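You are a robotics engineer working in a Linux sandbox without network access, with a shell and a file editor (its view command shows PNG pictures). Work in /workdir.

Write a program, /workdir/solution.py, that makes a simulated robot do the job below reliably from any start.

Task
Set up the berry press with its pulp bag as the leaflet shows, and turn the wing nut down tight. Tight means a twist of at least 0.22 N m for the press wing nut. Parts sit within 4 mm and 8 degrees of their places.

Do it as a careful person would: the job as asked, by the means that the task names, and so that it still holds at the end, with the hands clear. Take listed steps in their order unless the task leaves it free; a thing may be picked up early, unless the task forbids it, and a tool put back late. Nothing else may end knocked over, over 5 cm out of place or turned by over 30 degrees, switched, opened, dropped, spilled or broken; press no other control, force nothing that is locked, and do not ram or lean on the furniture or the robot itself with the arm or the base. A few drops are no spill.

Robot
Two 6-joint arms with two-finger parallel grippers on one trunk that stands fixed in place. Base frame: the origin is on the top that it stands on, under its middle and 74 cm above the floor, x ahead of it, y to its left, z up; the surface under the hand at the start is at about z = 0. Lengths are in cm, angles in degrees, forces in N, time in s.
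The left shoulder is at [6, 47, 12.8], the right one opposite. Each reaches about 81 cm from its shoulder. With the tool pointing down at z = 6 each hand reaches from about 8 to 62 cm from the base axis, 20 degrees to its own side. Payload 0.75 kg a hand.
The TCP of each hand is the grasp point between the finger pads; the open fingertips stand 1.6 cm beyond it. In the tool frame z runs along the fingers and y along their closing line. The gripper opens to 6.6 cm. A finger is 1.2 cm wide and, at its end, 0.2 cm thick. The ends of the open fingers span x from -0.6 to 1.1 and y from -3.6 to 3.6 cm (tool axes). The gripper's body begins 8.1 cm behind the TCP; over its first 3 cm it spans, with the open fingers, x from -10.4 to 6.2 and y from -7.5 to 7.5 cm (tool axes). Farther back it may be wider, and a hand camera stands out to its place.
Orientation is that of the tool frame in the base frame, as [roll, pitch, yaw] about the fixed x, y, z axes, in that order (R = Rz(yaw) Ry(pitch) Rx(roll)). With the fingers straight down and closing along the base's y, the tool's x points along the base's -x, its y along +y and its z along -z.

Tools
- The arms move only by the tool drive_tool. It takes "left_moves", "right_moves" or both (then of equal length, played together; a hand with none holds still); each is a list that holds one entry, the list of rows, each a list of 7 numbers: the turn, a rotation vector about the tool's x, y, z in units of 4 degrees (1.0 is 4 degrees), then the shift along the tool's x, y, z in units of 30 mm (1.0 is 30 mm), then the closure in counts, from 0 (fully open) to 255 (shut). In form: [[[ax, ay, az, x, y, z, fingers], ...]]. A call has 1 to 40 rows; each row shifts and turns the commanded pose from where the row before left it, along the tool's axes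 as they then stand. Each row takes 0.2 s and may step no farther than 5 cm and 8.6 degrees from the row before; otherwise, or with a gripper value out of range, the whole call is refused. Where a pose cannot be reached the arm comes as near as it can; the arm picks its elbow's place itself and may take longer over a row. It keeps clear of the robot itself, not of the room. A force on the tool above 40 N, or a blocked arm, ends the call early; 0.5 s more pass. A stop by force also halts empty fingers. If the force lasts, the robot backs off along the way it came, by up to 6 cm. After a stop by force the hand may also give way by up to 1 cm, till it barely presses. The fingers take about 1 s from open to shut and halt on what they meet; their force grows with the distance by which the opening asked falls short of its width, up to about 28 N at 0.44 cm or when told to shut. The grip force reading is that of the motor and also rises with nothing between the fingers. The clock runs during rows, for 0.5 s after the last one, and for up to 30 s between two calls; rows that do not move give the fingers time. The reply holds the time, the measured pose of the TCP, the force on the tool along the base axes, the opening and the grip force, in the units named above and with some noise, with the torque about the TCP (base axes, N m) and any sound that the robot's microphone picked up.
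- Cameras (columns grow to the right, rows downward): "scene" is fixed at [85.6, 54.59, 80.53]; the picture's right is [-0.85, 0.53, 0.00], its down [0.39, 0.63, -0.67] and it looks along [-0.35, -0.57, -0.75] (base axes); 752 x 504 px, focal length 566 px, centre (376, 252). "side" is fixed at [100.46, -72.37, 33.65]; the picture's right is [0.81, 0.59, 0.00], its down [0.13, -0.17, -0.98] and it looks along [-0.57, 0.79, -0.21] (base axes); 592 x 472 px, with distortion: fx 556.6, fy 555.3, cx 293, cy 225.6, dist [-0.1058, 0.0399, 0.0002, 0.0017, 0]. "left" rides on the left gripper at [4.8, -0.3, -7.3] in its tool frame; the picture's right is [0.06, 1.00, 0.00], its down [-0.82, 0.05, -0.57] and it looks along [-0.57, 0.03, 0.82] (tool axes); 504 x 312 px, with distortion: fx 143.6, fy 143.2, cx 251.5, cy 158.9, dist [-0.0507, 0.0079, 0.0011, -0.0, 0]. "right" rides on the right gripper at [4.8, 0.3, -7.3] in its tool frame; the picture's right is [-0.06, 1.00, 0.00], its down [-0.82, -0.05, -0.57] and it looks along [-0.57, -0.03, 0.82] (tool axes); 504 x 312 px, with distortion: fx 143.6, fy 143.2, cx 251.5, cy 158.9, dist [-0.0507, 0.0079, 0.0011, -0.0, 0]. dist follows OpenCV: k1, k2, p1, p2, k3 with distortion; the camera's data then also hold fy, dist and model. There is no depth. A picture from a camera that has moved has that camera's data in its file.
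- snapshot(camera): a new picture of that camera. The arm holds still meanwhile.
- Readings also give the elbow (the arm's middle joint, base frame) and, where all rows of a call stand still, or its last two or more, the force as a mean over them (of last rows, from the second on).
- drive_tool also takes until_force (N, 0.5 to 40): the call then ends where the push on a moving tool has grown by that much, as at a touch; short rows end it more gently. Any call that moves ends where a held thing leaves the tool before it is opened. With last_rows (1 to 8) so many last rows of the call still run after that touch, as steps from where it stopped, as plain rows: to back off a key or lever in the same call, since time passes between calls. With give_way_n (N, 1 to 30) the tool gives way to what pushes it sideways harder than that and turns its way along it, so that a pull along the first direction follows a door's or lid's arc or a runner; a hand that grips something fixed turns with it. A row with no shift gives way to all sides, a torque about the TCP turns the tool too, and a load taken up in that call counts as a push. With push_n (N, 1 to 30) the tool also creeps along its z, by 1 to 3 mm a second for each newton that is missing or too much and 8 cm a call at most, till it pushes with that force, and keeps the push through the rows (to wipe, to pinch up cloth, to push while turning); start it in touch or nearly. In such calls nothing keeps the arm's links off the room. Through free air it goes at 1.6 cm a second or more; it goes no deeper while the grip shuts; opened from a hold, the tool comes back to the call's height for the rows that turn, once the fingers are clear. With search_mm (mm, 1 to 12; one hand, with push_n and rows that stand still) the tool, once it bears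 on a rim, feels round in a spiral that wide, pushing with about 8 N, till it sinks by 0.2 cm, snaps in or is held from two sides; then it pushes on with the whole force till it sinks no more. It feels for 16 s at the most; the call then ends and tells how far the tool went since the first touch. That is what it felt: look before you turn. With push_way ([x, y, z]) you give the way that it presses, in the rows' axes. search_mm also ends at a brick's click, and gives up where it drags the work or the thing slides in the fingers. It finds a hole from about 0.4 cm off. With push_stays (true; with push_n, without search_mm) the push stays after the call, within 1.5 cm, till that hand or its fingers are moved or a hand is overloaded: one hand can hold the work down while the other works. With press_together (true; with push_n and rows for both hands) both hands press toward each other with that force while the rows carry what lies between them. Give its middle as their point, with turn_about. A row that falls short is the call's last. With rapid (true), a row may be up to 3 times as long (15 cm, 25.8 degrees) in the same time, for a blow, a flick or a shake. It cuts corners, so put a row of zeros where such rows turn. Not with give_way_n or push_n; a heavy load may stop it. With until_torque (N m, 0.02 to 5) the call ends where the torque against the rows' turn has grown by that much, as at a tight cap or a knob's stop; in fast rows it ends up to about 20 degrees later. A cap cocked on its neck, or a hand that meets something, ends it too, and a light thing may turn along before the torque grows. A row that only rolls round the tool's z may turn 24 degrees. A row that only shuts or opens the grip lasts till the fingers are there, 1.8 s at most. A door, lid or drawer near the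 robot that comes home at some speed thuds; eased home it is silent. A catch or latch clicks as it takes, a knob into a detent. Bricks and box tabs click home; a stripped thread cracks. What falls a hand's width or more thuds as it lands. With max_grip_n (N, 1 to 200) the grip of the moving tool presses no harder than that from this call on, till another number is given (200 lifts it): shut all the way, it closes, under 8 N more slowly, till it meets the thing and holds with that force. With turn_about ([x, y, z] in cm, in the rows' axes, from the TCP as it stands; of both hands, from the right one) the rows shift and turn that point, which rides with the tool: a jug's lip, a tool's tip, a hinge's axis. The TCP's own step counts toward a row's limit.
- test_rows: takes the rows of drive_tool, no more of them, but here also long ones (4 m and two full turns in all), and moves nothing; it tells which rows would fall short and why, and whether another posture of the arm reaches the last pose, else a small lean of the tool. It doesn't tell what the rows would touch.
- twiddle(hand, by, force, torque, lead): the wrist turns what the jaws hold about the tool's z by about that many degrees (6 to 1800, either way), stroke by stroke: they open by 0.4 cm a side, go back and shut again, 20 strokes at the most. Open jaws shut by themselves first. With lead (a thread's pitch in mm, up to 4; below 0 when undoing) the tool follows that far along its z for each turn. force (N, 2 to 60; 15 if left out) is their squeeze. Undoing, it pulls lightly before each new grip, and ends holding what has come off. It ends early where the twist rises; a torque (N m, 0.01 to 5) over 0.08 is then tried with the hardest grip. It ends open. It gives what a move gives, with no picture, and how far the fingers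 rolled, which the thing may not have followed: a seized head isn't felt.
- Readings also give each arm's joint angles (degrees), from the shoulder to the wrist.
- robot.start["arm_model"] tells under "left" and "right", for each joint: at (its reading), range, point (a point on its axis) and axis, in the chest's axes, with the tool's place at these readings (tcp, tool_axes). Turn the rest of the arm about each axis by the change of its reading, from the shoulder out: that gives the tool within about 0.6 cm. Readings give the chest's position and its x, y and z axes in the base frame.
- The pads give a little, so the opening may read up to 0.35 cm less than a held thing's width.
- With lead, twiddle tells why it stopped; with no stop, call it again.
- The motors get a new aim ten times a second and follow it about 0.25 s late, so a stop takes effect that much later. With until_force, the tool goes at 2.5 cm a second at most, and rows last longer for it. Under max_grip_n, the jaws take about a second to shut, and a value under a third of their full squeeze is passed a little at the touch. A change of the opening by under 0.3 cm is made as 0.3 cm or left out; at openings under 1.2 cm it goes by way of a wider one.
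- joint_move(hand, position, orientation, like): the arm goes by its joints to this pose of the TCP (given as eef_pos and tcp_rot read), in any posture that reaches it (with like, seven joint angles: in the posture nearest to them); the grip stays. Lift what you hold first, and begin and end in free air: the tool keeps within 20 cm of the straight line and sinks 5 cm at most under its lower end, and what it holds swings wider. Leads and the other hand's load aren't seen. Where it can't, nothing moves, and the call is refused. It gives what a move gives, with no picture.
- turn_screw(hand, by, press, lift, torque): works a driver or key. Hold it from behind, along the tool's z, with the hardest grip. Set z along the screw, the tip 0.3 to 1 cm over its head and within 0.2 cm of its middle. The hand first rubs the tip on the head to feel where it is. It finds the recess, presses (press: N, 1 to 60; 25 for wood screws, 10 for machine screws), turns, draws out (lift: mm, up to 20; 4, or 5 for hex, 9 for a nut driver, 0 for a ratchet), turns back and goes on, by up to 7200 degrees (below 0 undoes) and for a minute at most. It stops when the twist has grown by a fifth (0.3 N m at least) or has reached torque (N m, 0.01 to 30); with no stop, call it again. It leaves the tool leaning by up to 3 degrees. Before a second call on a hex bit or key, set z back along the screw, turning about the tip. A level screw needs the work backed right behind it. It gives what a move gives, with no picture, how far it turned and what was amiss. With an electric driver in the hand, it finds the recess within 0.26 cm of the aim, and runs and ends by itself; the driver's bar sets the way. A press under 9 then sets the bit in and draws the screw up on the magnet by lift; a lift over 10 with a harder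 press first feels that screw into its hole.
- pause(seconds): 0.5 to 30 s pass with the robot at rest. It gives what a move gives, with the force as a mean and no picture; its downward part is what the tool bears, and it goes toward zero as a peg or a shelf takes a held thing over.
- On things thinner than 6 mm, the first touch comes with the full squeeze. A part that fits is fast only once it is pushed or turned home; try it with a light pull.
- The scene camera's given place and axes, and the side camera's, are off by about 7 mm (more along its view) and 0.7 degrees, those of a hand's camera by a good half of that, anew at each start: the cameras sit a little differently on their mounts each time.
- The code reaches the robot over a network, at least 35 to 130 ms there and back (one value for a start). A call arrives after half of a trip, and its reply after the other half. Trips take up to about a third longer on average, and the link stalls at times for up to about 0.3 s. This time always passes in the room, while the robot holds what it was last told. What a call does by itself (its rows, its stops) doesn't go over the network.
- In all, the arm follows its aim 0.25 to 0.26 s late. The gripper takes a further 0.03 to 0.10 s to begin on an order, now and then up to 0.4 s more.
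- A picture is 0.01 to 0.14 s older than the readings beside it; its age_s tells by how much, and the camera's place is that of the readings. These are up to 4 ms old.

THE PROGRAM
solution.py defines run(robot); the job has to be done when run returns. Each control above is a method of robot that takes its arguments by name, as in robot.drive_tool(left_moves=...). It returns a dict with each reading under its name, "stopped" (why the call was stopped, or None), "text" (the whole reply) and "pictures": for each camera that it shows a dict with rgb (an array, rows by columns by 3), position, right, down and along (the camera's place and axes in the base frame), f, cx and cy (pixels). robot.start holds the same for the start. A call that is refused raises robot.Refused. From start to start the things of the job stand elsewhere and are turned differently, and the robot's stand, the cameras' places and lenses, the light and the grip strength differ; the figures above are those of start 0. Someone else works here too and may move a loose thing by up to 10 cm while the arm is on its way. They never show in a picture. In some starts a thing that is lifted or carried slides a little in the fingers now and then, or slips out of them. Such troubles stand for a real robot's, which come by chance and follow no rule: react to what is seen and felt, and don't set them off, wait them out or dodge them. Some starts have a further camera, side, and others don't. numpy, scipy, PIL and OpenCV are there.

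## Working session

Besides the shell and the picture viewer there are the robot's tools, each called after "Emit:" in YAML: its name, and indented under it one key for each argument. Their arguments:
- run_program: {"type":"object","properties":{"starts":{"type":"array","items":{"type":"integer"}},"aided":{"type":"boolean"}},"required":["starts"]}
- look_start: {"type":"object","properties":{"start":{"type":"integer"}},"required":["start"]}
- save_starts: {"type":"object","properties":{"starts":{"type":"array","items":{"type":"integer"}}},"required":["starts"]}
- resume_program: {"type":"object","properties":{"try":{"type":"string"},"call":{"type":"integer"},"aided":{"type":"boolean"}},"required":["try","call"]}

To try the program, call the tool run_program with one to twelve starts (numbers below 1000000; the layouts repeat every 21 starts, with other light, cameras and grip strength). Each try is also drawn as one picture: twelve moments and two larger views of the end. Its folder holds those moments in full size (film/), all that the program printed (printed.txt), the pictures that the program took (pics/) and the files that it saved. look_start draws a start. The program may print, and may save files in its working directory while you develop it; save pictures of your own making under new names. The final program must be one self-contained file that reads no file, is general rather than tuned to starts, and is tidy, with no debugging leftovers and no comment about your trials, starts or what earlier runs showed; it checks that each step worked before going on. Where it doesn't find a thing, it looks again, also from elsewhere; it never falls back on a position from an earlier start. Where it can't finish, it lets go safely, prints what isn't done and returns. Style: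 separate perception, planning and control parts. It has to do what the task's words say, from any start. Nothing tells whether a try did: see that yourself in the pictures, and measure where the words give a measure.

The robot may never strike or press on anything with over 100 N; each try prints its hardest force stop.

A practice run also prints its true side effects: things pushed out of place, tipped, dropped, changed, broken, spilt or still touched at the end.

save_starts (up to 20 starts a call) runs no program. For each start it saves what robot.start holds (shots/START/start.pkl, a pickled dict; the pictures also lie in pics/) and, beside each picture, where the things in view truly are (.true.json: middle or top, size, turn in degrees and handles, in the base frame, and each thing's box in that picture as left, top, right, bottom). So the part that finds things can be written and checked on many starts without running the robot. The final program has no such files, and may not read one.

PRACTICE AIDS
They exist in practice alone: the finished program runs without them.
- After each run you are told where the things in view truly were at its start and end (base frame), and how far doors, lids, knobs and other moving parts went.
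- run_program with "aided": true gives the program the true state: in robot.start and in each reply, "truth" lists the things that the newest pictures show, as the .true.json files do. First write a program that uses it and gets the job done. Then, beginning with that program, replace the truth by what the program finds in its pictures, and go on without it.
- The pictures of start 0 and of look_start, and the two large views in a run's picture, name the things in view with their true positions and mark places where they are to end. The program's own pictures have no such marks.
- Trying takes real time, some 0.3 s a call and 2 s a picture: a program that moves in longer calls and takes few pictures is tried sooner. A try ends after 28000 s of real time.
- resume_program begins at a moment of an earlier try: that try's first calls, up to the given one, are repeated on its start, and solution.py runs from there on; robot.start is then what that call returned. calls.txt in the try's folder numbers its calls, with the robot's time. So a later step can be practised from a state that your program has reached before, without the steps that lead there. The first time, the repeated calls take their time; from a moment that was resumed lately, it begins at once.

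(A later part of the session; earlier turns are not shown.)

```bash
cd /workdir && cat src/b3_world.py src/d0_control.py
```

```text
# =============================================================================
# Perception: what is believed about the arms, the cameras and the things
# =============================================================================

COARSE, MEDIUM, FINE = (8, 5, 3, 2, 1.2, 0.8), (4, 2.5, 1.4, 0.8), (2, 1.3, 0.8)
FAINT, DOUBTED, SEEN, CLEAR, SURE = 0.15, 0.3, 0.4, 0.5, 0.55


class Hand:
    """Where an arm truly is: its joint readings, with learned errors of its joints, tool and camera."""

    JOINT_ERRORS = [spread(0.04, 0.08 + offset * np.eye(3)[axis])
                    for axis, offset in ((2, 1.2), (1, 1.0), (1, 1.2), (0, 2.8), (1, 2.0))]
    TOOL_ERROR, MOUNT_ERROR, DRIFT = spread(0.2, (0.6, 0.6, 3.0)), spread(0.5, 0.4), spread(0.1, 0.2)

    def __init__(self, side, start, belief):
        self.side, self.belief = side, belief
        self.linkage = Linkage(np.round(np.add(start["chest position"], start["arm_model"][side]["point"][1]), 1))
        self.read = self.read_pose(start)
        self.given_mount = inv(self.read) @ camera_pose(start["pictures"][side])
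        *self.errors, self.drift, self.mount = (belief.add(SAME, spread()) for _ in range(8))
        self.take(start)

    def forget_errors(self):
        """Go by the readings alone, which tell the tool's position better than its turn."""
        for error, covariance in zip(self.errors + [self.drift], self.JOINT_ERRORS + [self.TOOL_ERROR, self.DRIFT]):
            self.belief.reset(error, SAME, covariance)
        self.belief.pin(self.chain(), 0.45)
        self.belief.reset(self.mount, self.given_mount, self.MOUNT_ERROR)

    def read_pose(self, reply):
        axes = Rotation.from_euler("xyz", reply[self.side + "_tcp_rot"], degrees=True).as_matrix()
        return pose(reply[self.side + "_eef_pos"], axes)

    def take(self, reply):
        travel = np.dot(gap_between(self.read, self.read_pose(reply)), (1, 0.3))
        self.belief.fade(self.drift, self.DRIFT, np.exp(-(travel + min(3 * travel, 1)) / 15))
        self.read, self.width = self.read_pose(reply), reply[self.side + "_gripper_width"]
        self.twist = -np.dot(reply[self.side + "_moment"], self.read[:3, 2])
        self.q, self.angles = self.linkage.inverse(self.read), list(reply[self.side + "_joint angles"])

    def chain(self, q=None):
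        links = self.linkage.links(self.q if q is None else q)
        return [link for pair in zip(links, self.errors) for link in pair] + [self.drift]

    def tool(self, q=None):
        return pose_of(self.chain(q))

    def joints_for(self, T):
        """The joint readings at which the tool truly is at T."""
        q = self.linkage.inverse(T)
        for _ in range(3):
            q = self.linkage.inverse(T @ inv(self.tool(q)) @ self.linkage.forward(q))
        return q

    def reaches(self, T):
        return self.linkage.allows(self.joints_for(T))

    def bodies(self, trace_fingers=False):
        chain = self.chain()
        bodies = [Body(mesh, [pose_of(chain[:links])], False)
                  for mesh, links in ((UPPER_ARM, 4), (FOREARM, 6), (WRISTS[self.side], 8), (PALM, len(chain)))]
        for side, (wedge, knuckle) in FINGERS.items():
            finger = chain + [pose((0, side * self.width / 2, 0))]
            bodies += [Body(wedge, finger, trace_fingers, self), Body(knuckle, finger, False)]
        return bodies


class Thing:
    """A thing of the job. Its place is in the axes of its holder: the board, the press's base or a hand."""

    def __init__(self, kind, belief):
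        self.kind, self.mesh = kind, kind.mesh
        self.place = belief.add(SAME, spread())
        self.holder, self.known = None, False

    def chain(self):
        return (self.holder.chain() if self.holder else []) + [self.place]

    @property
    def T(self):
        return pose_of(self.chain())


def matches_of(outlines, least=25):
    """For each owner that shows enough of itself: the share of its edges that the pictures bear out."""
    support = {}
    for outline in outlines:
        support.setdefault(outline.body.owner, []).extend(outline.support())
    return {owner: np.mean(values) for owner, values in support.items() if len(values) >= least}


class World:
    def __init__(self, robot):
        self.robot, self.belief = robot, Belief()
        self.hands = {side: Hand(side, robot.start, self.belief) for side in ("left", "right")}
        self.stands = {name: self.belief.add(camera_pose(picture), spread(0.9, 0.8))
                       for name, picture in sorted(robot.start["pictures"].items()) if name not in self.hands}
        self.things = [Thing(kind, self.belief) for kind in
                       (BOARD, BASE, LEAFLET, BAG, GRATE, DRUM, NUT, RING, PLATE, PLATE, BLOCK, BLOCK, YOKE)]
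        self.board, self.base, self.leaflet = self.things[:3]
        self.balance, self.table, self.earlier = {}, None, []

    def all(self, kind):
        return [thing for thing in self.things if thing.kind is kind]

    def take(self, reply):
        for hand in self.hands.values():
            hand.take(reply)

    def view(self, camera):
        """A new picture, its colours set against the board's."""
        hand = self.hands.get(camera)
        picture = self.robot.snapshot(camera=camera)["pictures"][camera]
        view = View(picture, hand.chain() + [hand.mount] if hand else [self.stands[camera]])
        points = TABLE_GRID[::4, ::4].reshape(-1, 3) + BOARD_TOP * UP
        if self.board.known:
            points = points[past_edge(self.board.T, points)[0] < -1.5]
            points = points[~hidden(view.T[:3, 3], points, self.bodies(()))]
        else:
            points = points[(np.abs(points[:, :2] - (45, 0)) < (15, 30)).all(1)]
        tint = view.commonest_tint(points)
        if tint is not None:
            self.balance.setdefault(camera, []).append(tint)
        tints = self.balance.get(camera, [np.array([np.percentile(view.tints[..., 0], 80), 0, 0])])
        view.tints -= np.r_[tints[-1][0], np.median(tints, 0)[1:]].astype(np.float32)
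        return view

    def bodies(self, traced):
        """Everything known as bodies, of which those of the given things and hands are traced."""
        bodies = [Body(thing.mesh, thing.chain(), thing in traced, thing) for thing in self.things if thing.known]
        return bodies + [body for hand in self.hands.values() for body in hand.bodies(hand in traced)]

    def match(self, views, traced, blurs):
        return matches_of(fit(self.belief, views, self.bodies(traced), blurs))

    def update(self, views, blurs=FINE, traced=None):
        """Learn from pictures, leaving out things that aren't where they should be. Returns the matches."""
        traced = self.things if traced is None else traced
        before = self.belief.saved()
        matches = self.match(views, traced, blurs)
        doubted = [owner for owner, match in matches.items() if match < DOUBTED]
        if doubted:
            self.belief.restore(before)
            matches.update(self.match(views, [owner for owner in traced if owner not in doubted], blurs))
        return matches

    def put(self, thing, T, covariance, holder=None):
        thing.holder, thing.known = holder, True
        self.belief.reset(thing.place, T, covariance)

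    def stack(self, layers=len(STEPS)):
        """The parts on the press, or those in its uppermost layers, from the bottom up."""
        stack = [[thing for thing in self.all(kind) if thing.holder is self.base] for kind in STEPS]
        return sum([layer for layer in stack if layer][-layers:], [])

    def held_by(self, hand):
        return next((thing for thing in self.things if thing.holder is hand), None)

    def lose(self, hand):
        """Whatever a hand held has to be searched for; its place tells where it was last."""
        thing = self.held_by(hand)
        if thing:
            self.put(thing, thing.T, spread())
            thing.known = False

    def jostle(self):
        """Allow for the press and the upper parts on it having been pushed a little."""
        self.belief.loosen(self.base.place, spread((0.15, 0.15, 0)))
        for thing in self.stack(3):
            self.belief.loosen(thing.place, spread((0.07, 0.07, 0.01), (0.1, 0.1, 2.0 * bool(thing.kind.period))))

    def lay(self, thing, T, shift, yaw):
        """Believe a thing to lie at T. Unless it stands flat on the board or the table, it may be tilted."""
        centre = apply(T, thing.mesh.centre)
        on_edge = -1 < past_edge(self.board.T, centre)[0] < thing.mesh.radius
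        on_press = thing.kind.seats and self.base.known and np.hypot(*apply(inv(self.base.T), centre)[:2]) < PAN_RADIUS
        height, tilt = (0.3, 7.0) if on_edge or tilt_of(T) > 1.5 or T[2, 3] > BOARD_TOP + 0.2 else (0.02, 0.2)
        covariance = spread((shift, shift, height), (tilt, tilt, yaw if thing.kind.period or tilt > 1 else 0))
        support = self.base if on_press else self.board
        self.put(thing, inv(support.T) @ T, covariance, support)

    def saved(self):
        return self.belief.saved(), [(thing.holder, thing.known) for thing in self.things]

    def restore(self, state):
        self.belief.restore(state[0])
        for thing, flags in zip(self.things, state[1]):
            thing.holder, thing.known = flags

    def choose(self, things, views, setups, blurs, least=SEEN, doubt=float):
        """Fit some things after each of some setups, and keep the best. Returns its match, or 0 if too poor."""
        before = best = self.saved()
        best_match = 0.0
        for setup in setups:
            setup()
            match = np.mean(list(self.match(views, things, blurs).values()) or 0) - doubt()
            if match > max(least, best_match):
                best, best_match = self.saved(), match
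            self.restore(before)
        self.restore(best)
        return best_match

    def find_mount(self, hand, shots):
        """Find how a hand's camera sits, from views of the fingers, each given with the hand's bodies at the time."""
        outlines = [outline for view, bodies in shots for outline in trace([view], bodies)]
        hand.mount.T = hand.mount.T @ pose(guess_mount(outlines))
        for view, bodies in shots:
            fit(self.belief, [view], bodies, FINE)

    def find_camera(self, view):
        """Bring a camera into line with the known things, starting from several turns of it."""
        turns = itertools.product(np.array([0, -13, 13]) / view.focal[0], repeat=2)
        setups = [partial(self.belief.steer, view.chain, (*way, 0)) for way in turns]
        return self.choose(self.things, [view], setups, COARSE, DOUBTED)

    def find_in_hand(self, thing, views, holds=()):
        """Find how a held part sits in the fingers: as before, as in one of some holds, or slid and swivelled."""
        def doubt():
            return min(np.dot(gap_between(last, thing.place.T), (0.06, 0.002)), 0.08)

        last = thing.place.T
        self.belief.loosen(thing.place, spread(0.2, 4))
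        for slides, swivels in (((0, -0.55, 0.55), (0, -16, 16)), ((0, -1.2, 1.2), range(-90, 91, 30))):
            slid = [pose(PINCH + (x, 0, z), rot("y", swivel)) @ shifted(last, -PINCH)
                    for x, z, swivel in itertools.product(slides, slides, swivels)]
            setups = [partial(self.put, thing, T, spread(0.25, 5), thing.holder) for T in (*holds, *slid)]
            if self.choose([thing], views, setups, MEDIUM, SEEN, doubt):
                break
        self.update(views, MEDIUM)

    def find_board(self, view):
        """Find the board, and the leaflet that hides a good part of it."""
        def assume(board):
            self.put(self.board, board, spread((3, 3, 0), (0, 0, 3)))
            self.lay(self.leaflet, guess_leaflet(view, board), 2.0, 4)

        self.choose([self.board], [view], [partial(assume, guess_board(view))], COARSE, DOUBTED)
        self.table = guess_table(view, self.board.T)
        return self.board.known

    def confirm(self, thing, views):
        """Whether a thing that a hand has come to is still where it was believed to be."""
        before = thing.T
        if thing.holder is not self.board:
            self.belief.loosen(thing.place, spread(0.15, 2))
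            return self.update(views, MEDIUM).get(thing, 0) > FAINT
        self.lay(thing, before, 0.4, 4)
        match = self.update(views, COARSE).get(thing, 0)
        if match < CLEAR:
            self.find(thing, views, match)
        return thing.known and np.less(gap_between(before, thing.T), (1.2, 12)).all()

    def unrest(self, thing):
        """Doubt about a thing's pose, where it floats or reaches well into other things."""
        points = np.vstack([apply(thing.T, thing.mesh.skin) + rise * UP for rise in (0, 0.3, 0.6)])
        gaps = np.min([other.mesh.distance(apply(inv(other.T), points)) for other in self.things
                       if other.known and thing not in (other, other.holder)] + [points[:, 2]], 0).reshape(3, -1)
        return 0.2 * max(gaps.min() - 0.5, 0) + 3 * (gaps < -0.1).mean(1).min()

    def find(self, thing, views, match=0.0):
        """Search for a thing. Its present pose, which has the given match, stands unless another is better."""
        kind, others = thing.kind, [body for body in self.bodies(()) if body.owner not in (self.board, thing)]
        least = CLEAR if thing.holder is self.base else SEEN
        below = np.linalg.norm(TABLE_GRID[..., :2] - thing.T[:2, 3], axis=-1) < 7

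        def consider(guesses, shift):
            setups = [partial(self.lay, thing, T, shift, 12) for T in distinct(kind, guesses)]
            better = self.choose([thing], views, setups, MEDIUM, max(least, match + 0.05), partial(self.unrest, thing))
            return better or match

        thing.known &= match > FAINT or thing.holder is self.base
        if kind is LEAFLET:
            return consider([guess_leaflet(view, self.board.T) for view in views], 2.0)
        frees = [unexplained(view, others) for view in views]
        guesses = [guess_upright(view, free, kind, self.board.T, self.table) for view, free in zip(views, frees)]
        match = consider(sum(guesses, []), 0.2 * kind.mesh.radius)
        if match < SURE and kind.seats and len(views) > 1:
            frees = [np.maximum(free, changed(view, self.earlier)) for view, free in zip(views, frees)]
            guesses = [guess_fallen(views, frees, kind, TABLE_GRID[cells]) for cells in (below, self.table)]
            match = consider(sum(guesses, [self.base.T @ seat for seat in kind.seats]), 0.5)
        return match

    def discover(self, camera):
        """Find the board with one camera, and use the things that it shows to bring the other stands into line."""
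        view = self.view(camera)
        if self.find_board(view):
            for thing in self.things[1:]:
                self.find(thing, [view])
            for other in self.stands.keys() - {camera}:
                self.find_camera(self.view(other))
        return self.board.known

    def forget_parts(self):
        for thing in self.things:
            thing.known &= thing in (self.board, self.leaflet)

    def survey(self):
        """Look with all cameras, and search for each uncovered thing that doesn't show clearly where it should be."""
        views = [self.view(camera) for camera in (*self.stands, *self.hands)]
        matches = self.update(views, MEDIUM)
        for thing in self.things[1:]:
            match = matches.get(thing, float(thing.known))
            if thing.holder in (None, self.board) and match < CLEAR or thing in self.stack(1) and match < SEEN:
                self.find(thing, views, match)
        if all(thing.known for thing in self.things):
            self.earlier = views


# =============================================================================
# Control: servoing an arm whose joints sag and stick
# =============================================================================

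SHUT = 255


class Setback(Exception):
    """A step went wrong in a way that a new look and another try may mend."""


def sag(q):
    """How far the arm's own weight turns each joint (degrees)."""
    s, c = np.sin(np.radians(q)), np.cos(np.radians(q))
    level, steep = np.sin(np.radians(q[1] + q[2])), -np.cos(np.radians(q[1] + q[2]))
    hand = level * c[4] - steep * s[4] * c[3]
    return np.array([0, 0.17 * c[1] + 0.85 * s[1] + 0.45 * level + 0.2 * hand, 0.75 * level + 0.2 * hand,
                     -0.5 * level * s[4] * s[3], 0.5 * (level * c[4] * c[3] - steep * s[4]), 0])


class Arm:
    """Each joint is aimed beyond where it is wanted, by a learned lead for either way of turning."""

    FRICTION = np.array([0.22, 0.72, 0.48, 0.2, 0.15, 0.36])

    def __init__(self, robot, world, side):
        self.robot, self.world, self.side, self.hand = robot, world, side, world.hands[side]
        self.closure = 0
        self.start_afresh()

    def start_afresh(self):
        """Want the arm where it is, and forget what was commanded and learned."""
        linkage = self.hand.linkage
        self.wanted, self.ways, self.aim = np.clip(self.hand.q, linkage.LOW, linkage.HIGH), np.zeros(6), None
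        self.leads = self.unloaded = np.outer((-1, 1), self.FRICTION)

    def aim_for(self, q):
        self.ways = np.clip(self.ways + 7 * (q - self.wanted), -1, 1)
        self.wanted = q
        lead = self.leads.mean(0) + self.ways * (self.leads[1] - self.leads[0]) / 2
        return self.hand.linkage.forward(q - sag(q) + lead)

    def synchronise(self):
        """Set the robot's commanded pose, from which all rows count, to where the arm is."""
        self.aim = self.aim_for(self.wanted)
        with suppress(self.robot.Refused):
            self.world.take(self.robot.joint_move(
                hand=self.side, position=self.aim[:3, 3].tolist(), like=self.hand.angles,
                orientation=Rotation.from_matrix(self.aim[:3, :3]).as_euler("xyz", degrees=True).tolist()))

    def drive(self, path, **options):
        """Pass through wanted joint angles, a row for each."""
        if self.aim is None:
            self.synchronise()
        rows, postures = [], []
        for q in path:
            for aim in line_between(self.aim, self.aim_for(q), 4.8, 8.4):
                step = twist_between(SAME, inv(self.aim) @ aim)
                rows.append(np.r_[np.degrees(step[3:]) / 4, step[:3] / 3, self.closure].round(6).tolist())
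                postures.append(q)
                self.aim = aim
        for first in range(0, len(rows), 40):
            reply = self.robot.drive_tool(**{self.side + "_moves": [rows[first:first + 40]]}, **options)
            self.world.take(reply)
            self.check(reply, self.hand.linkage.forward(postures[first:first + 40][-1]))

    def check(self, reply, T):
        """Make sure that the arm has followed its rows and still has what it held."""
        astray = "out of reach" in reply["text"] or np.greater(gap_between(T, self.hand.read), (3.5, 20)).any()
        if reply["stopped"] or astray:
            self.start_afresh()
        if "left the tool" in str(reply["stopped"]) or self.closure == SHUT and self.hand.width < 0.25:
            self.world.lose(self.hand)
            raise Setback(f"the {self.side} hand is empty")
        if reply["stopped"] or astray:
            raise Setback(f"the {self.side} arm didn't get where it was sent")

    def learn(self, q, gain=0.35):
        """Correct the leads by how far the joints have ended from q, as far as that shows at the tool."""
        error = self.hand.q - q
        J = self.hand.linkage.jacobian(q) * np.repeat((1, 6), 3)[:, None]
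        telling = J.T @ np.linalg.solve(J @ J.T + 0.1 ** 2 * np.eye(6), J @ error)
        self.leads = self.leads - gain * telling * (0.65 + np.outer((-0.35, 0.35), self.ways))
        half = np.clip((self.leads[1] - self.leads[0]) / 2, 0.5 * self.FRICTION, 1.4 * self.FRICTION)
        self.leads = np.clip(self.leads.mean(0), -1.5, 1.5) + np.outer((-1, 1), half)
        self.wanted = self.wanted + telling

    def travel(self, q):
        """Go to a posture by a clear route."""
        stops = Room(self.world, self.hand).route(self.hand.q, q, self.hand.width)
        if stops is None:
            raise Setback(f"the {self.side} arm has no clear route")
        legs = [(a, b) for a, b in zip(stops, stops[1:]) if not np.allclose(a, b)]
        self.drive([q for leg in legs for q in joint_line(*leg, 2.2, eased=True)])

    def glide(self, T, step=0.6):
        """Take the tool straight to a true pose."""
        self.drive([self.hand.joints_for(P) for P in line_between(self.hand.tool(self.wanted), T, step)])

    def settle(self, T, point=PINCH, tolerance=0.08):
        """In free air, correct the tool until a point of it is where it would be with the tool at T."""
        leads, misses = self.leads, []
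        for attempt in range(10):
            misses.append(np.linalg.norm((apply(self.hand.tool(), point) - apply(T, point)) * (1, 1, 0.6)))
            if misses[-1] < tolerance * 1.07 ** attempt:
                break
            if attempt >= 4 and min(misses[-4:]) > 0.4:
                self.leads = leads
                self.relax()
                raise Setback(f"the {self.side} hand is blocked")
            self.learn(self.wanted)
            self.glide(T)

    def bring(self, thing, T, tolerance):
        """Take a held part straight to a pose."""
        self.glide(T @ inv(thing.place.T))
        self.settle(T @ inv(thing.place.T), thing.place.T[:3, 3], tolerance)

    def back_away(self):
        """Rise off whatever the fingertips may touch, then draw back."""
        start = self.hand.tool()
        self.glide(shifted(start, 0.5 * UP))
        self.glide(shifted(backed_off(start, BACK_OFF / 2), BACK_OFF / 2 * UP))

    def is_ready(self):
        return np.abs(self.hand.q - ready_posture(self.hand)).max() < 4

    def relax(self):
        """Stop pressing on whatever the hand touches."""
        self.wanted, self.ways = self.hand.q, np.zeros(6)
        self.drive([self.wanted])

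    def descend(self, T):
        """Lower the tool onto a pose, keeping it on its line, until it is there or something holds it up."""
        start = wanted = height = self.hand.tool()[2, 3] - T[2, 3]
        stalls = 0
        while height > 0.12 and stalls < 2:
            wanted = max(wanted - (0.25 if min(start - height, height) < 1.0 else 0.7), height - 0.7)
            self.learn(self.hand.joints_for(shifted(T, height * UP)))
            self.glide(shifted(T, wanted * UP), 0.4)
            before, height = height, self.hand.tool()[2, 3] - T[2, 3]
            stalls = stalls + 1 if before - height < 0.05 and height - wanted > 0.4 else 0
        return height

    def open(self, width):
        loaded, self.closure = self.closure == SHUT, round(SHUT * max(1 - width / WIDEST, 0))
        self.drive([self.wanted])
        if loaded:
            self.leads = self.unloaded

    def close(self, force):
        self.closure, self.unloaded = SHUT, self.leads
        self.drive([self.wanted] * 2, max_grip_n=force)
```

```bash
cd /workdir && cat src/e0_task.py
```

```text
# =============================================================================
# Task: the leaflet's steps
# =============================================================================

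MOST_TRIES = 12
SNUG, FIRM = 0.3, 0.42
# Tolerances for a part's misfit. A part under others shows less of itself, so it is judged more leniently.
ARRIVED, SEATED, COVERED, ASKEW = (0.25, 0.22, 3.5, 3), (0.36, 0.27, 4, 5), (0.52, 0.4, 6, 7), (1.5, 0.3, 5, 25)
LOOKOUTS = ((48, 14, 30), (34, 44, 24), (52, 42, 22))
NUDGES = [np.zeros(3)] * 2 + [rot("z", 137 * k)[:, 0] * (0.12 + 0.02 * k) for k in range(9)]


def goal_of(transfer):
    return transfer.support.T @ transfer.target


def is_at_target(transfer, tolerance):
    return (misfit(transfer.thing.kind, transfer.thing.T, goal_of(transfer)) < tolerance).all()


def is_outdated(transfer):
    """Whether a part sits so differently in the fingers that its way has to be planned anew."""
    hold = transfer.thing.place.T
    has_slid = np.greater(gap_between(pose(PINCH), hold @ transfer.grip.tool @ pose(PINCH)), (0.4, 9)).any()
    return has_slid or not transfer.hand.reaches(goal_of(transfer) @ inv(hold))


class Job:
    def __init__(self, robot):
        self.world = World(robot)
        self.arms = {hand: Arm(robot, self.world, side) for side, hand in self.world.hands.items()}
        self.tight = False

    def get_ready(self):
        """Move the hands out of the way, and find the board and all that is on it."""
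        for hand, arm in self.arms.items():
            arm.drive(joint_line(hand.q, ready_posture(hand), 2.2, eased=True))
        if not any(self.world.discover(camera) for camera in 3 * list(self.world.stands)):
            raise Setback("the board is out of sight")
        self.calibrate()
        self.world.forget_parts()
        self.world.survey()

    def calibrate(self):
        """Learn the errors of each waiting hand anew: its camera's from the fingers, the arm's from the things."""
        for hand, arm in self.arms.items():
            if arm.is_ready() and not self.world.held_by(hand):
                hand.forget_errors()
                shots = []
                for opening in (1.6, 4.0, WIDEST):
                    arm.open(opening)
                    shots.insert(0, (self.world.view(arm.side), hand.bodies(True)))
                self.world.find_mount(hand, shots)
                self.world.find_camera(shots[0][0])

    def views(self, arm):
        return [self.world.view(camera) for camera in (arm.side, *self.world.stands)]

    def look(self, arm, blurs=MEDIUM):
        return self.world.update(self.views(arm), blurs)

    def look_around(self, things):
        """Look for some things from other places too, until they are found."""
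        for lookout, (hand, arm) in itertools.product(LOOKOUTS, self.arms.items()):
            if all(thing.known for thing in things):
                return
            with suppress(Setback):
                arm.travel(ready_posture(hand, *lookout))
                self.world.survey()
            self.withdraw()

    def seat_of(self, thing, tolerance=SEATED):
        """The seat in which a part sits, or None."""
        T = inv(self.world.base.T) @ thing.T
        if thing.kind is NUT:
            seats = [flat_pose(0, 0, np.clip(T[2, 3], NUT_HOME, THREAD_TOP), yaw_of(T))]
        else:
            seats = thing.kind.seats
        fitting = [seat for seat in seats if (misfit(thing.kind, T, seat) < tolerance).all()]
        return fitting[0] if thing.known and fitting else None

    def free_seats(self, thing):
        taken = [id(self.seat_of(other, ASKEW)) for other in self.world.stack() if other is not thing]
        return [seat for seat in thing.kind.seats if id(seat) not in taken]

    def grasp(self, transfer):
        """Close a hand on a part, looking at it on the way in."""
        world, thing, hand, arm = self.world, transfer.thing, transfer.hand, self.arms[transfer.hand]
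        thing.place.T = thing.place.T @ transfer.twin

        def approach(back):
            return backed_off(thing.T @ skewed(transfer.grip.tool, transfer.skew), back)

        arm.open(transfer.opening)
        arm.travel(hand.joints_for(approach(BACK_OFF)))
        if not world.confirm(thing, self.views(arm)):
            raise Setback(f"the {thing.kind.name} isn't where it was")
        if not hand.reaches(approach(0.0)):
            raise Setback(f"the {thing.kind.name} needs another grip")
        arm.glide(approach(2.0))
        arm.settle(approach(2.0), tolerance=0.15)
        world.update([world.view(arm.side)])
        arm.glide(approach(0.0), 0.4)
        arm.settle(approach(0.0), tolerance=0.1)
        arm.close(thing.kind.squeeze)
        if not -0.5 < hand.width - transfer.grip.width < 0.5 + abs(transfer.skew) / 25:
            raise Setback(f"the fingers closed badly on the {thing.kind.name}")
        if thing.kind is BLOCK and (hand.width > BLOCK_GAUGE) != (transfer.grip.width > BLOCK_GAUGE):
            thing.place.T = rolled_over(thing.place.T)
        holds = [inv(hand.tool()) @ swung(thing.T, apply(hand.tool(), PINCH), yielded)
                 for yielded in np.linspace(transfer.skew, 0, 1 + abs(transfer.skew) // 7)]
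        world.put(thing, holds[0], spread(0.2, 3), hand)
        world.find_in_hand(thing, [world.view(arm.side)], holds)

    def move(self, transfer):
        """Take a part to its target. One that is only askew there is slid into line without being lifted."""
        if transfer.thing.holder is not transfer.hand:
            self.grasp(transfer)
        if is_at_target(transfer, ASKEW):
            self.align(transfer)
        else:
            self.lift(transfer.thing)
            transfer = self.carry(transfer)
            self.lower(transfer)
        self.release(transfer)

    def lift(self, thing):
        arm = self.arms[thing.holder]
        arm.glide(shifted(arm.hand.tool(), rise_from(self.world, thing.kind, thing.T) * UP))
        self.world.find_in_hand(thing, self.views(arm))

    def carry(self, transfer):
        """Bring a held part over its target, planning anew where it slides. Returns the transfer that got it there."""
        world, thing = self.world, transfer.thing
        for _ in range(6):
            arm = self.arms[transfer.hand]
            if not is_outdated(transfer):
                rise = 0 if transfer.sequel else rise_from(world, thing.kind, goal_of(transfer))
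                arm.travel(arm.hand.joints_for(shifted(goal_of(transfer), rise * UP) @ inv(thing.place.T)))
                world.find_in_hand(thing, self.views(arm))
            if is_outdated(transfer) or not (world.stack() or world.confirm(world.base, self.views(arm))):
                transfer = self.plan([thing])
            elif transfer.sequel:
                transfer = transfer.sequel
                self.grasp(transfer)
                arm.open(arm.hand.width + 1.0)
                arm.glide(backed_off(arm.hand.tool()))
                arm.travel(ready_posture(arm.hand))
                world.find_in_hand(thing, self.views(self.arms[transfer.hand]))
            else:
                return transfer
        raise Setback(f"the {thing.kind.name} keeps sliding in the fingers")

    def lower(self, transfer):
        """Lower a held part onto its target. Where it catches, lift it a little, look and aim anew."""
        world, thing, arm = self.world, transfer.thing, self.arms[transfer.hand]
        height = top = rise_from(world, thing.kind, goal_of(transfer)) - 1.0
        arm.bring(thing, shifted(goal_of(transfer), (top + 0.3) * UP), 0.12)
        self.look(arm)
        for nudge in NUDGES:
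            entry = shifted(way_in(Room(world, arm.hand, thing), thing.mesh, goal_of(transfer), height), nudge)
            arm.bring(thing, shifted(entry, height * UP), 0.05)
            if arm.descend(entry @ inv(thing.place.T)) < 0.25:
                self.align(transfer)
            world.jostle()
            world.find_in_hand(thing, self.views(arm))
            if is_at_target(transfer, ARRIVED):
                return
            height = min(max(thing.T[2, 3] - goal_of(transfer)[2, 3], 0) + 0.5, top + 1)
        raise Setback(f"the {thing.kind.name} doesn't go down")

    def align(self, transfer):
        thing = transfer.thing
        goal = min(alike(thing.kind, goal_of(transfer)), key=lambda T: gap_between(T, thing.T)[1])
        self.arms[transfer.hand].bring(thing, shifted(goal, 0.05 * UP), 0.07)

    def release(self, transfer):
        world, thing, arm = self.world, transfer.thing, self.arms[transfer.hand]
        arm.open(arm.hand.width + 0.7)
        if transfer.support is world.base:
            world.put(thing, transfer.target @ inv(poise(thing.kind)), spread(0.2, 3), world.base)
        else:
            world.lay(thing, goal_of(transfer), 0.3, 4)
        world.jostle()
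        arm.back_away()
        self.look(arm)

    def plan(self, things, whim=0.0, direct=True):
        """The best transfer for one of some like parts."""
        def best():
            return min(filter(None, transfers), key=lambda transfer: transfer.cost, default=None)

        seen, transfers = [thing for thing in things if thing.known], []
        for berth in (WIDE_BERTH, NARROW_BERTH):
            planners = [TransferPlanner(self.world, thing, self.free_seats(thing), whim, berth) for thing in seen]
            transfers += [planner.solve(direct) for planner in planners]
            if direct and not (best() and best().cost < AWKWARD + whim):
                transfers += [planner.solve_in_air() for planner in planners]
            if best() and best().cost < DEAD_END:
                break
        if not best():
            raise Setback(f"the {things[0].kind.name} is out of {'reach' if seen else 'sight'}")
        return best()

    def play(self):
        """How far the nut still has to go down."""
        return self.world.all(NUT)[0].place.T[2, 3] - NUT_HOME

    def stroke(self, arm, fork, idle):
        """Turn the nut until the hand's roll runs out or the nut is tight. Returns the twist reached."""
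        world, hand, nut, roll = self.world, arm.hand, fork.nut, fork.entry()
        arm.drive(joint_line(arm.wanted, hand.joints_for(fork.tool(roll, fork.BACK)), 2.0, eased=True))
        arm.settle(fork.tool(roll, fork.BACK), tolerance=0.2)
        arm.glide(fork.tool(roll))
        arm.settle(fork.tool(roll), tolerance=0.15)
        twists = [0.0, 0.0]
        while roll < fork.LAST_ROLL and np.mean(twists[-2:]) < FIRM and np.sum(np.greater(twists, SNUG)) < 8:
            step = 2 if twists[-1] > 0.12 else 6 if self.play() < 0.22 else 28
            arm.learn(arm.wanted + (hand.q - arm.wanted) * np.eye(6)[5], 0.2)
            rolls = np.linspace(roll, min(roll + step, fork.LAST_ROLL), 3 + step // 12)[1:]
            arm.drive([hand.joints_for(fork.tool(roll)) for roll in rolls])
            roll = rolls[-1]
            idle.append(hand.twist)
            twists.append(hand.twist - np.median(idle))
        arm.glide(fork.tool(roll - 15))
        arm.glide(fork.tool(roll - 15, fork.BACK))
        turned_by = max(roll - fork.SLACK - fork.entry(), 0)
        nut.place.T = nut.place.T @ flat_pose(0, 0, -PITCH * turned_by / 360, -turned_by)
        world.belief.loosen(nut.place, spread(0.05, (1, 1, 12)))
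        world.jostle()
        self.look(arm)
        return np.sort(twists)[-2:].mean()

    def tighten(self):
        fork, idle = Fork(self.world), []
        arm = self.arms[fork.hand]
        arm.open(fork.OPENING)
        arm.travel(fork.hand.joints_for(fork.tool(fork.entry(), fork.BACK)))
        self.look(arm)
        for _ in range(20):
            twist = self.stroke(arm, fork, idle)
            if self.seat_of(fork.nut, ASKEW) is None:
                raise Setback("the nut isn't straight on its thread")
            if twist > SNUG and self.play() > 0.3:
                raise Setback("the nut binds before it is down")
            if twist > SNUG:
                self.tight = True
                return

    def recover(self):
        """After a setback: put down what is held, and draw an empty hand away from whatever it is near."""
        for hand, arm in self.arms.items():
            thing = self.world.held_by(hand)
            if thing:
                with suppress(Setback):
                    self.lift(thing)
                    transfer = self.carry(self.plan([thing], direct=False))
                    self.lower(transfer)
                    self.release(transfer)
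            elif not arm.is_ready():
                with suppress(Setback):
                    arm.open(hand.width + 0.7 * (arm.closure == SHUT))
                    arm.back_away()

    def withdraw(self):
        """Bring the empty hands back to where they wait."""
        for hand, arm in self.arms.items():
            for attempt in range(3):
                if not arm.is_ready() and not self.world.held_by(hand):
                    with suppress(Setback):
                        if attempt:
                            arm.back_away()
                        arm.travel(ready_posture(hand))
                        arm.open(WIDEST)

    def let_go(self):
        """Set down whatever is still held, right below the hand."""
        for hand, arm in self.arms.items():
            if self.world.held_by(hand):
                with suppress(Setback):
                    arm.descend(shifted(hand.tool(), -apply(hand.tool(), PINCH) * UP))
                self.world.lose(hand)
        self.recover()
        self.withdraw()

    def undone(self):
        """The parts that aren't in their seats, in the leaflet's order."""
        return [thing for kind in STEPS for thing in self.world.all(kind)
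                if self.seat_of(thing, SEATED if thing in self.world.stack(1) else COVERED) is None]

    def next_step(self):
        """A name for what comes next, and the action, which takes the number of earlier tries at it."""
        loose, stack = self.undone(), self.world.stack()
        if not loose or NUT not in (thing.kind for thing in loose):
            return "tighten the nut", lambda tries: self.tighten()
        if stack and STEPS.index(stack[-1].kind) > STEPS.index(loose[0].kind):
            return f"take off the {stack[-1].kind.name}", partial(self.handle, stack[-1:], False)
        return f"seat the {loose[0].kind.name}", partial(self.handle, [t for t in loose if t.kind is loose[0].kind], True)

    def handle(self, things, direct, tries):
        """Move one of some like parts on by one leg of its way. After some tries, vary the choice of ways."""
        self.look_around([self.world.base, self.world.leaflet] + things)
        if not (self.world.base.known and self.world.leaflet.known):
            raise Setback("the press or its leaflet is out of sight")
        self.move(self.plan(things, 0.2 * max(tries - 2, 0), direct))

    def work(self):
        """Follow the leaflet, always taking up the first step that isn't done."""
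        tries, setbacks = Counter(), 0
        self.get_ready()
        while not self.tight:
            name, action = self.next_step()
            if tries[name] == MOST_TRIES:
                raise Setback(f"couldn't {name}")
            try:
                action(tries[name])
                setbacks = 0
            except Setback as setback:
                print("Setback:", setback)
                setbacks += 1
                self.recover()
            tries[name] += 1
            self.withdraw()
            if setbacks and setbacks % 3 == 0:
                self.calibrate()
            self.world.survey()


def run(robot):
    job = Job(robot)
    try:
        job.work()
    except (Setback, robot.Refused) as reason:
        print("Giving up:", reason)
        job.let_go()
    left = [f"the {thing.kind.name} isn't in its place" for thing in job.undone()] + ["the nut isn't tight"] * (not job.tight)
    print("Not done: " + "; ".join(left) if left else "The press is set up and its wing nut is tight.")
```

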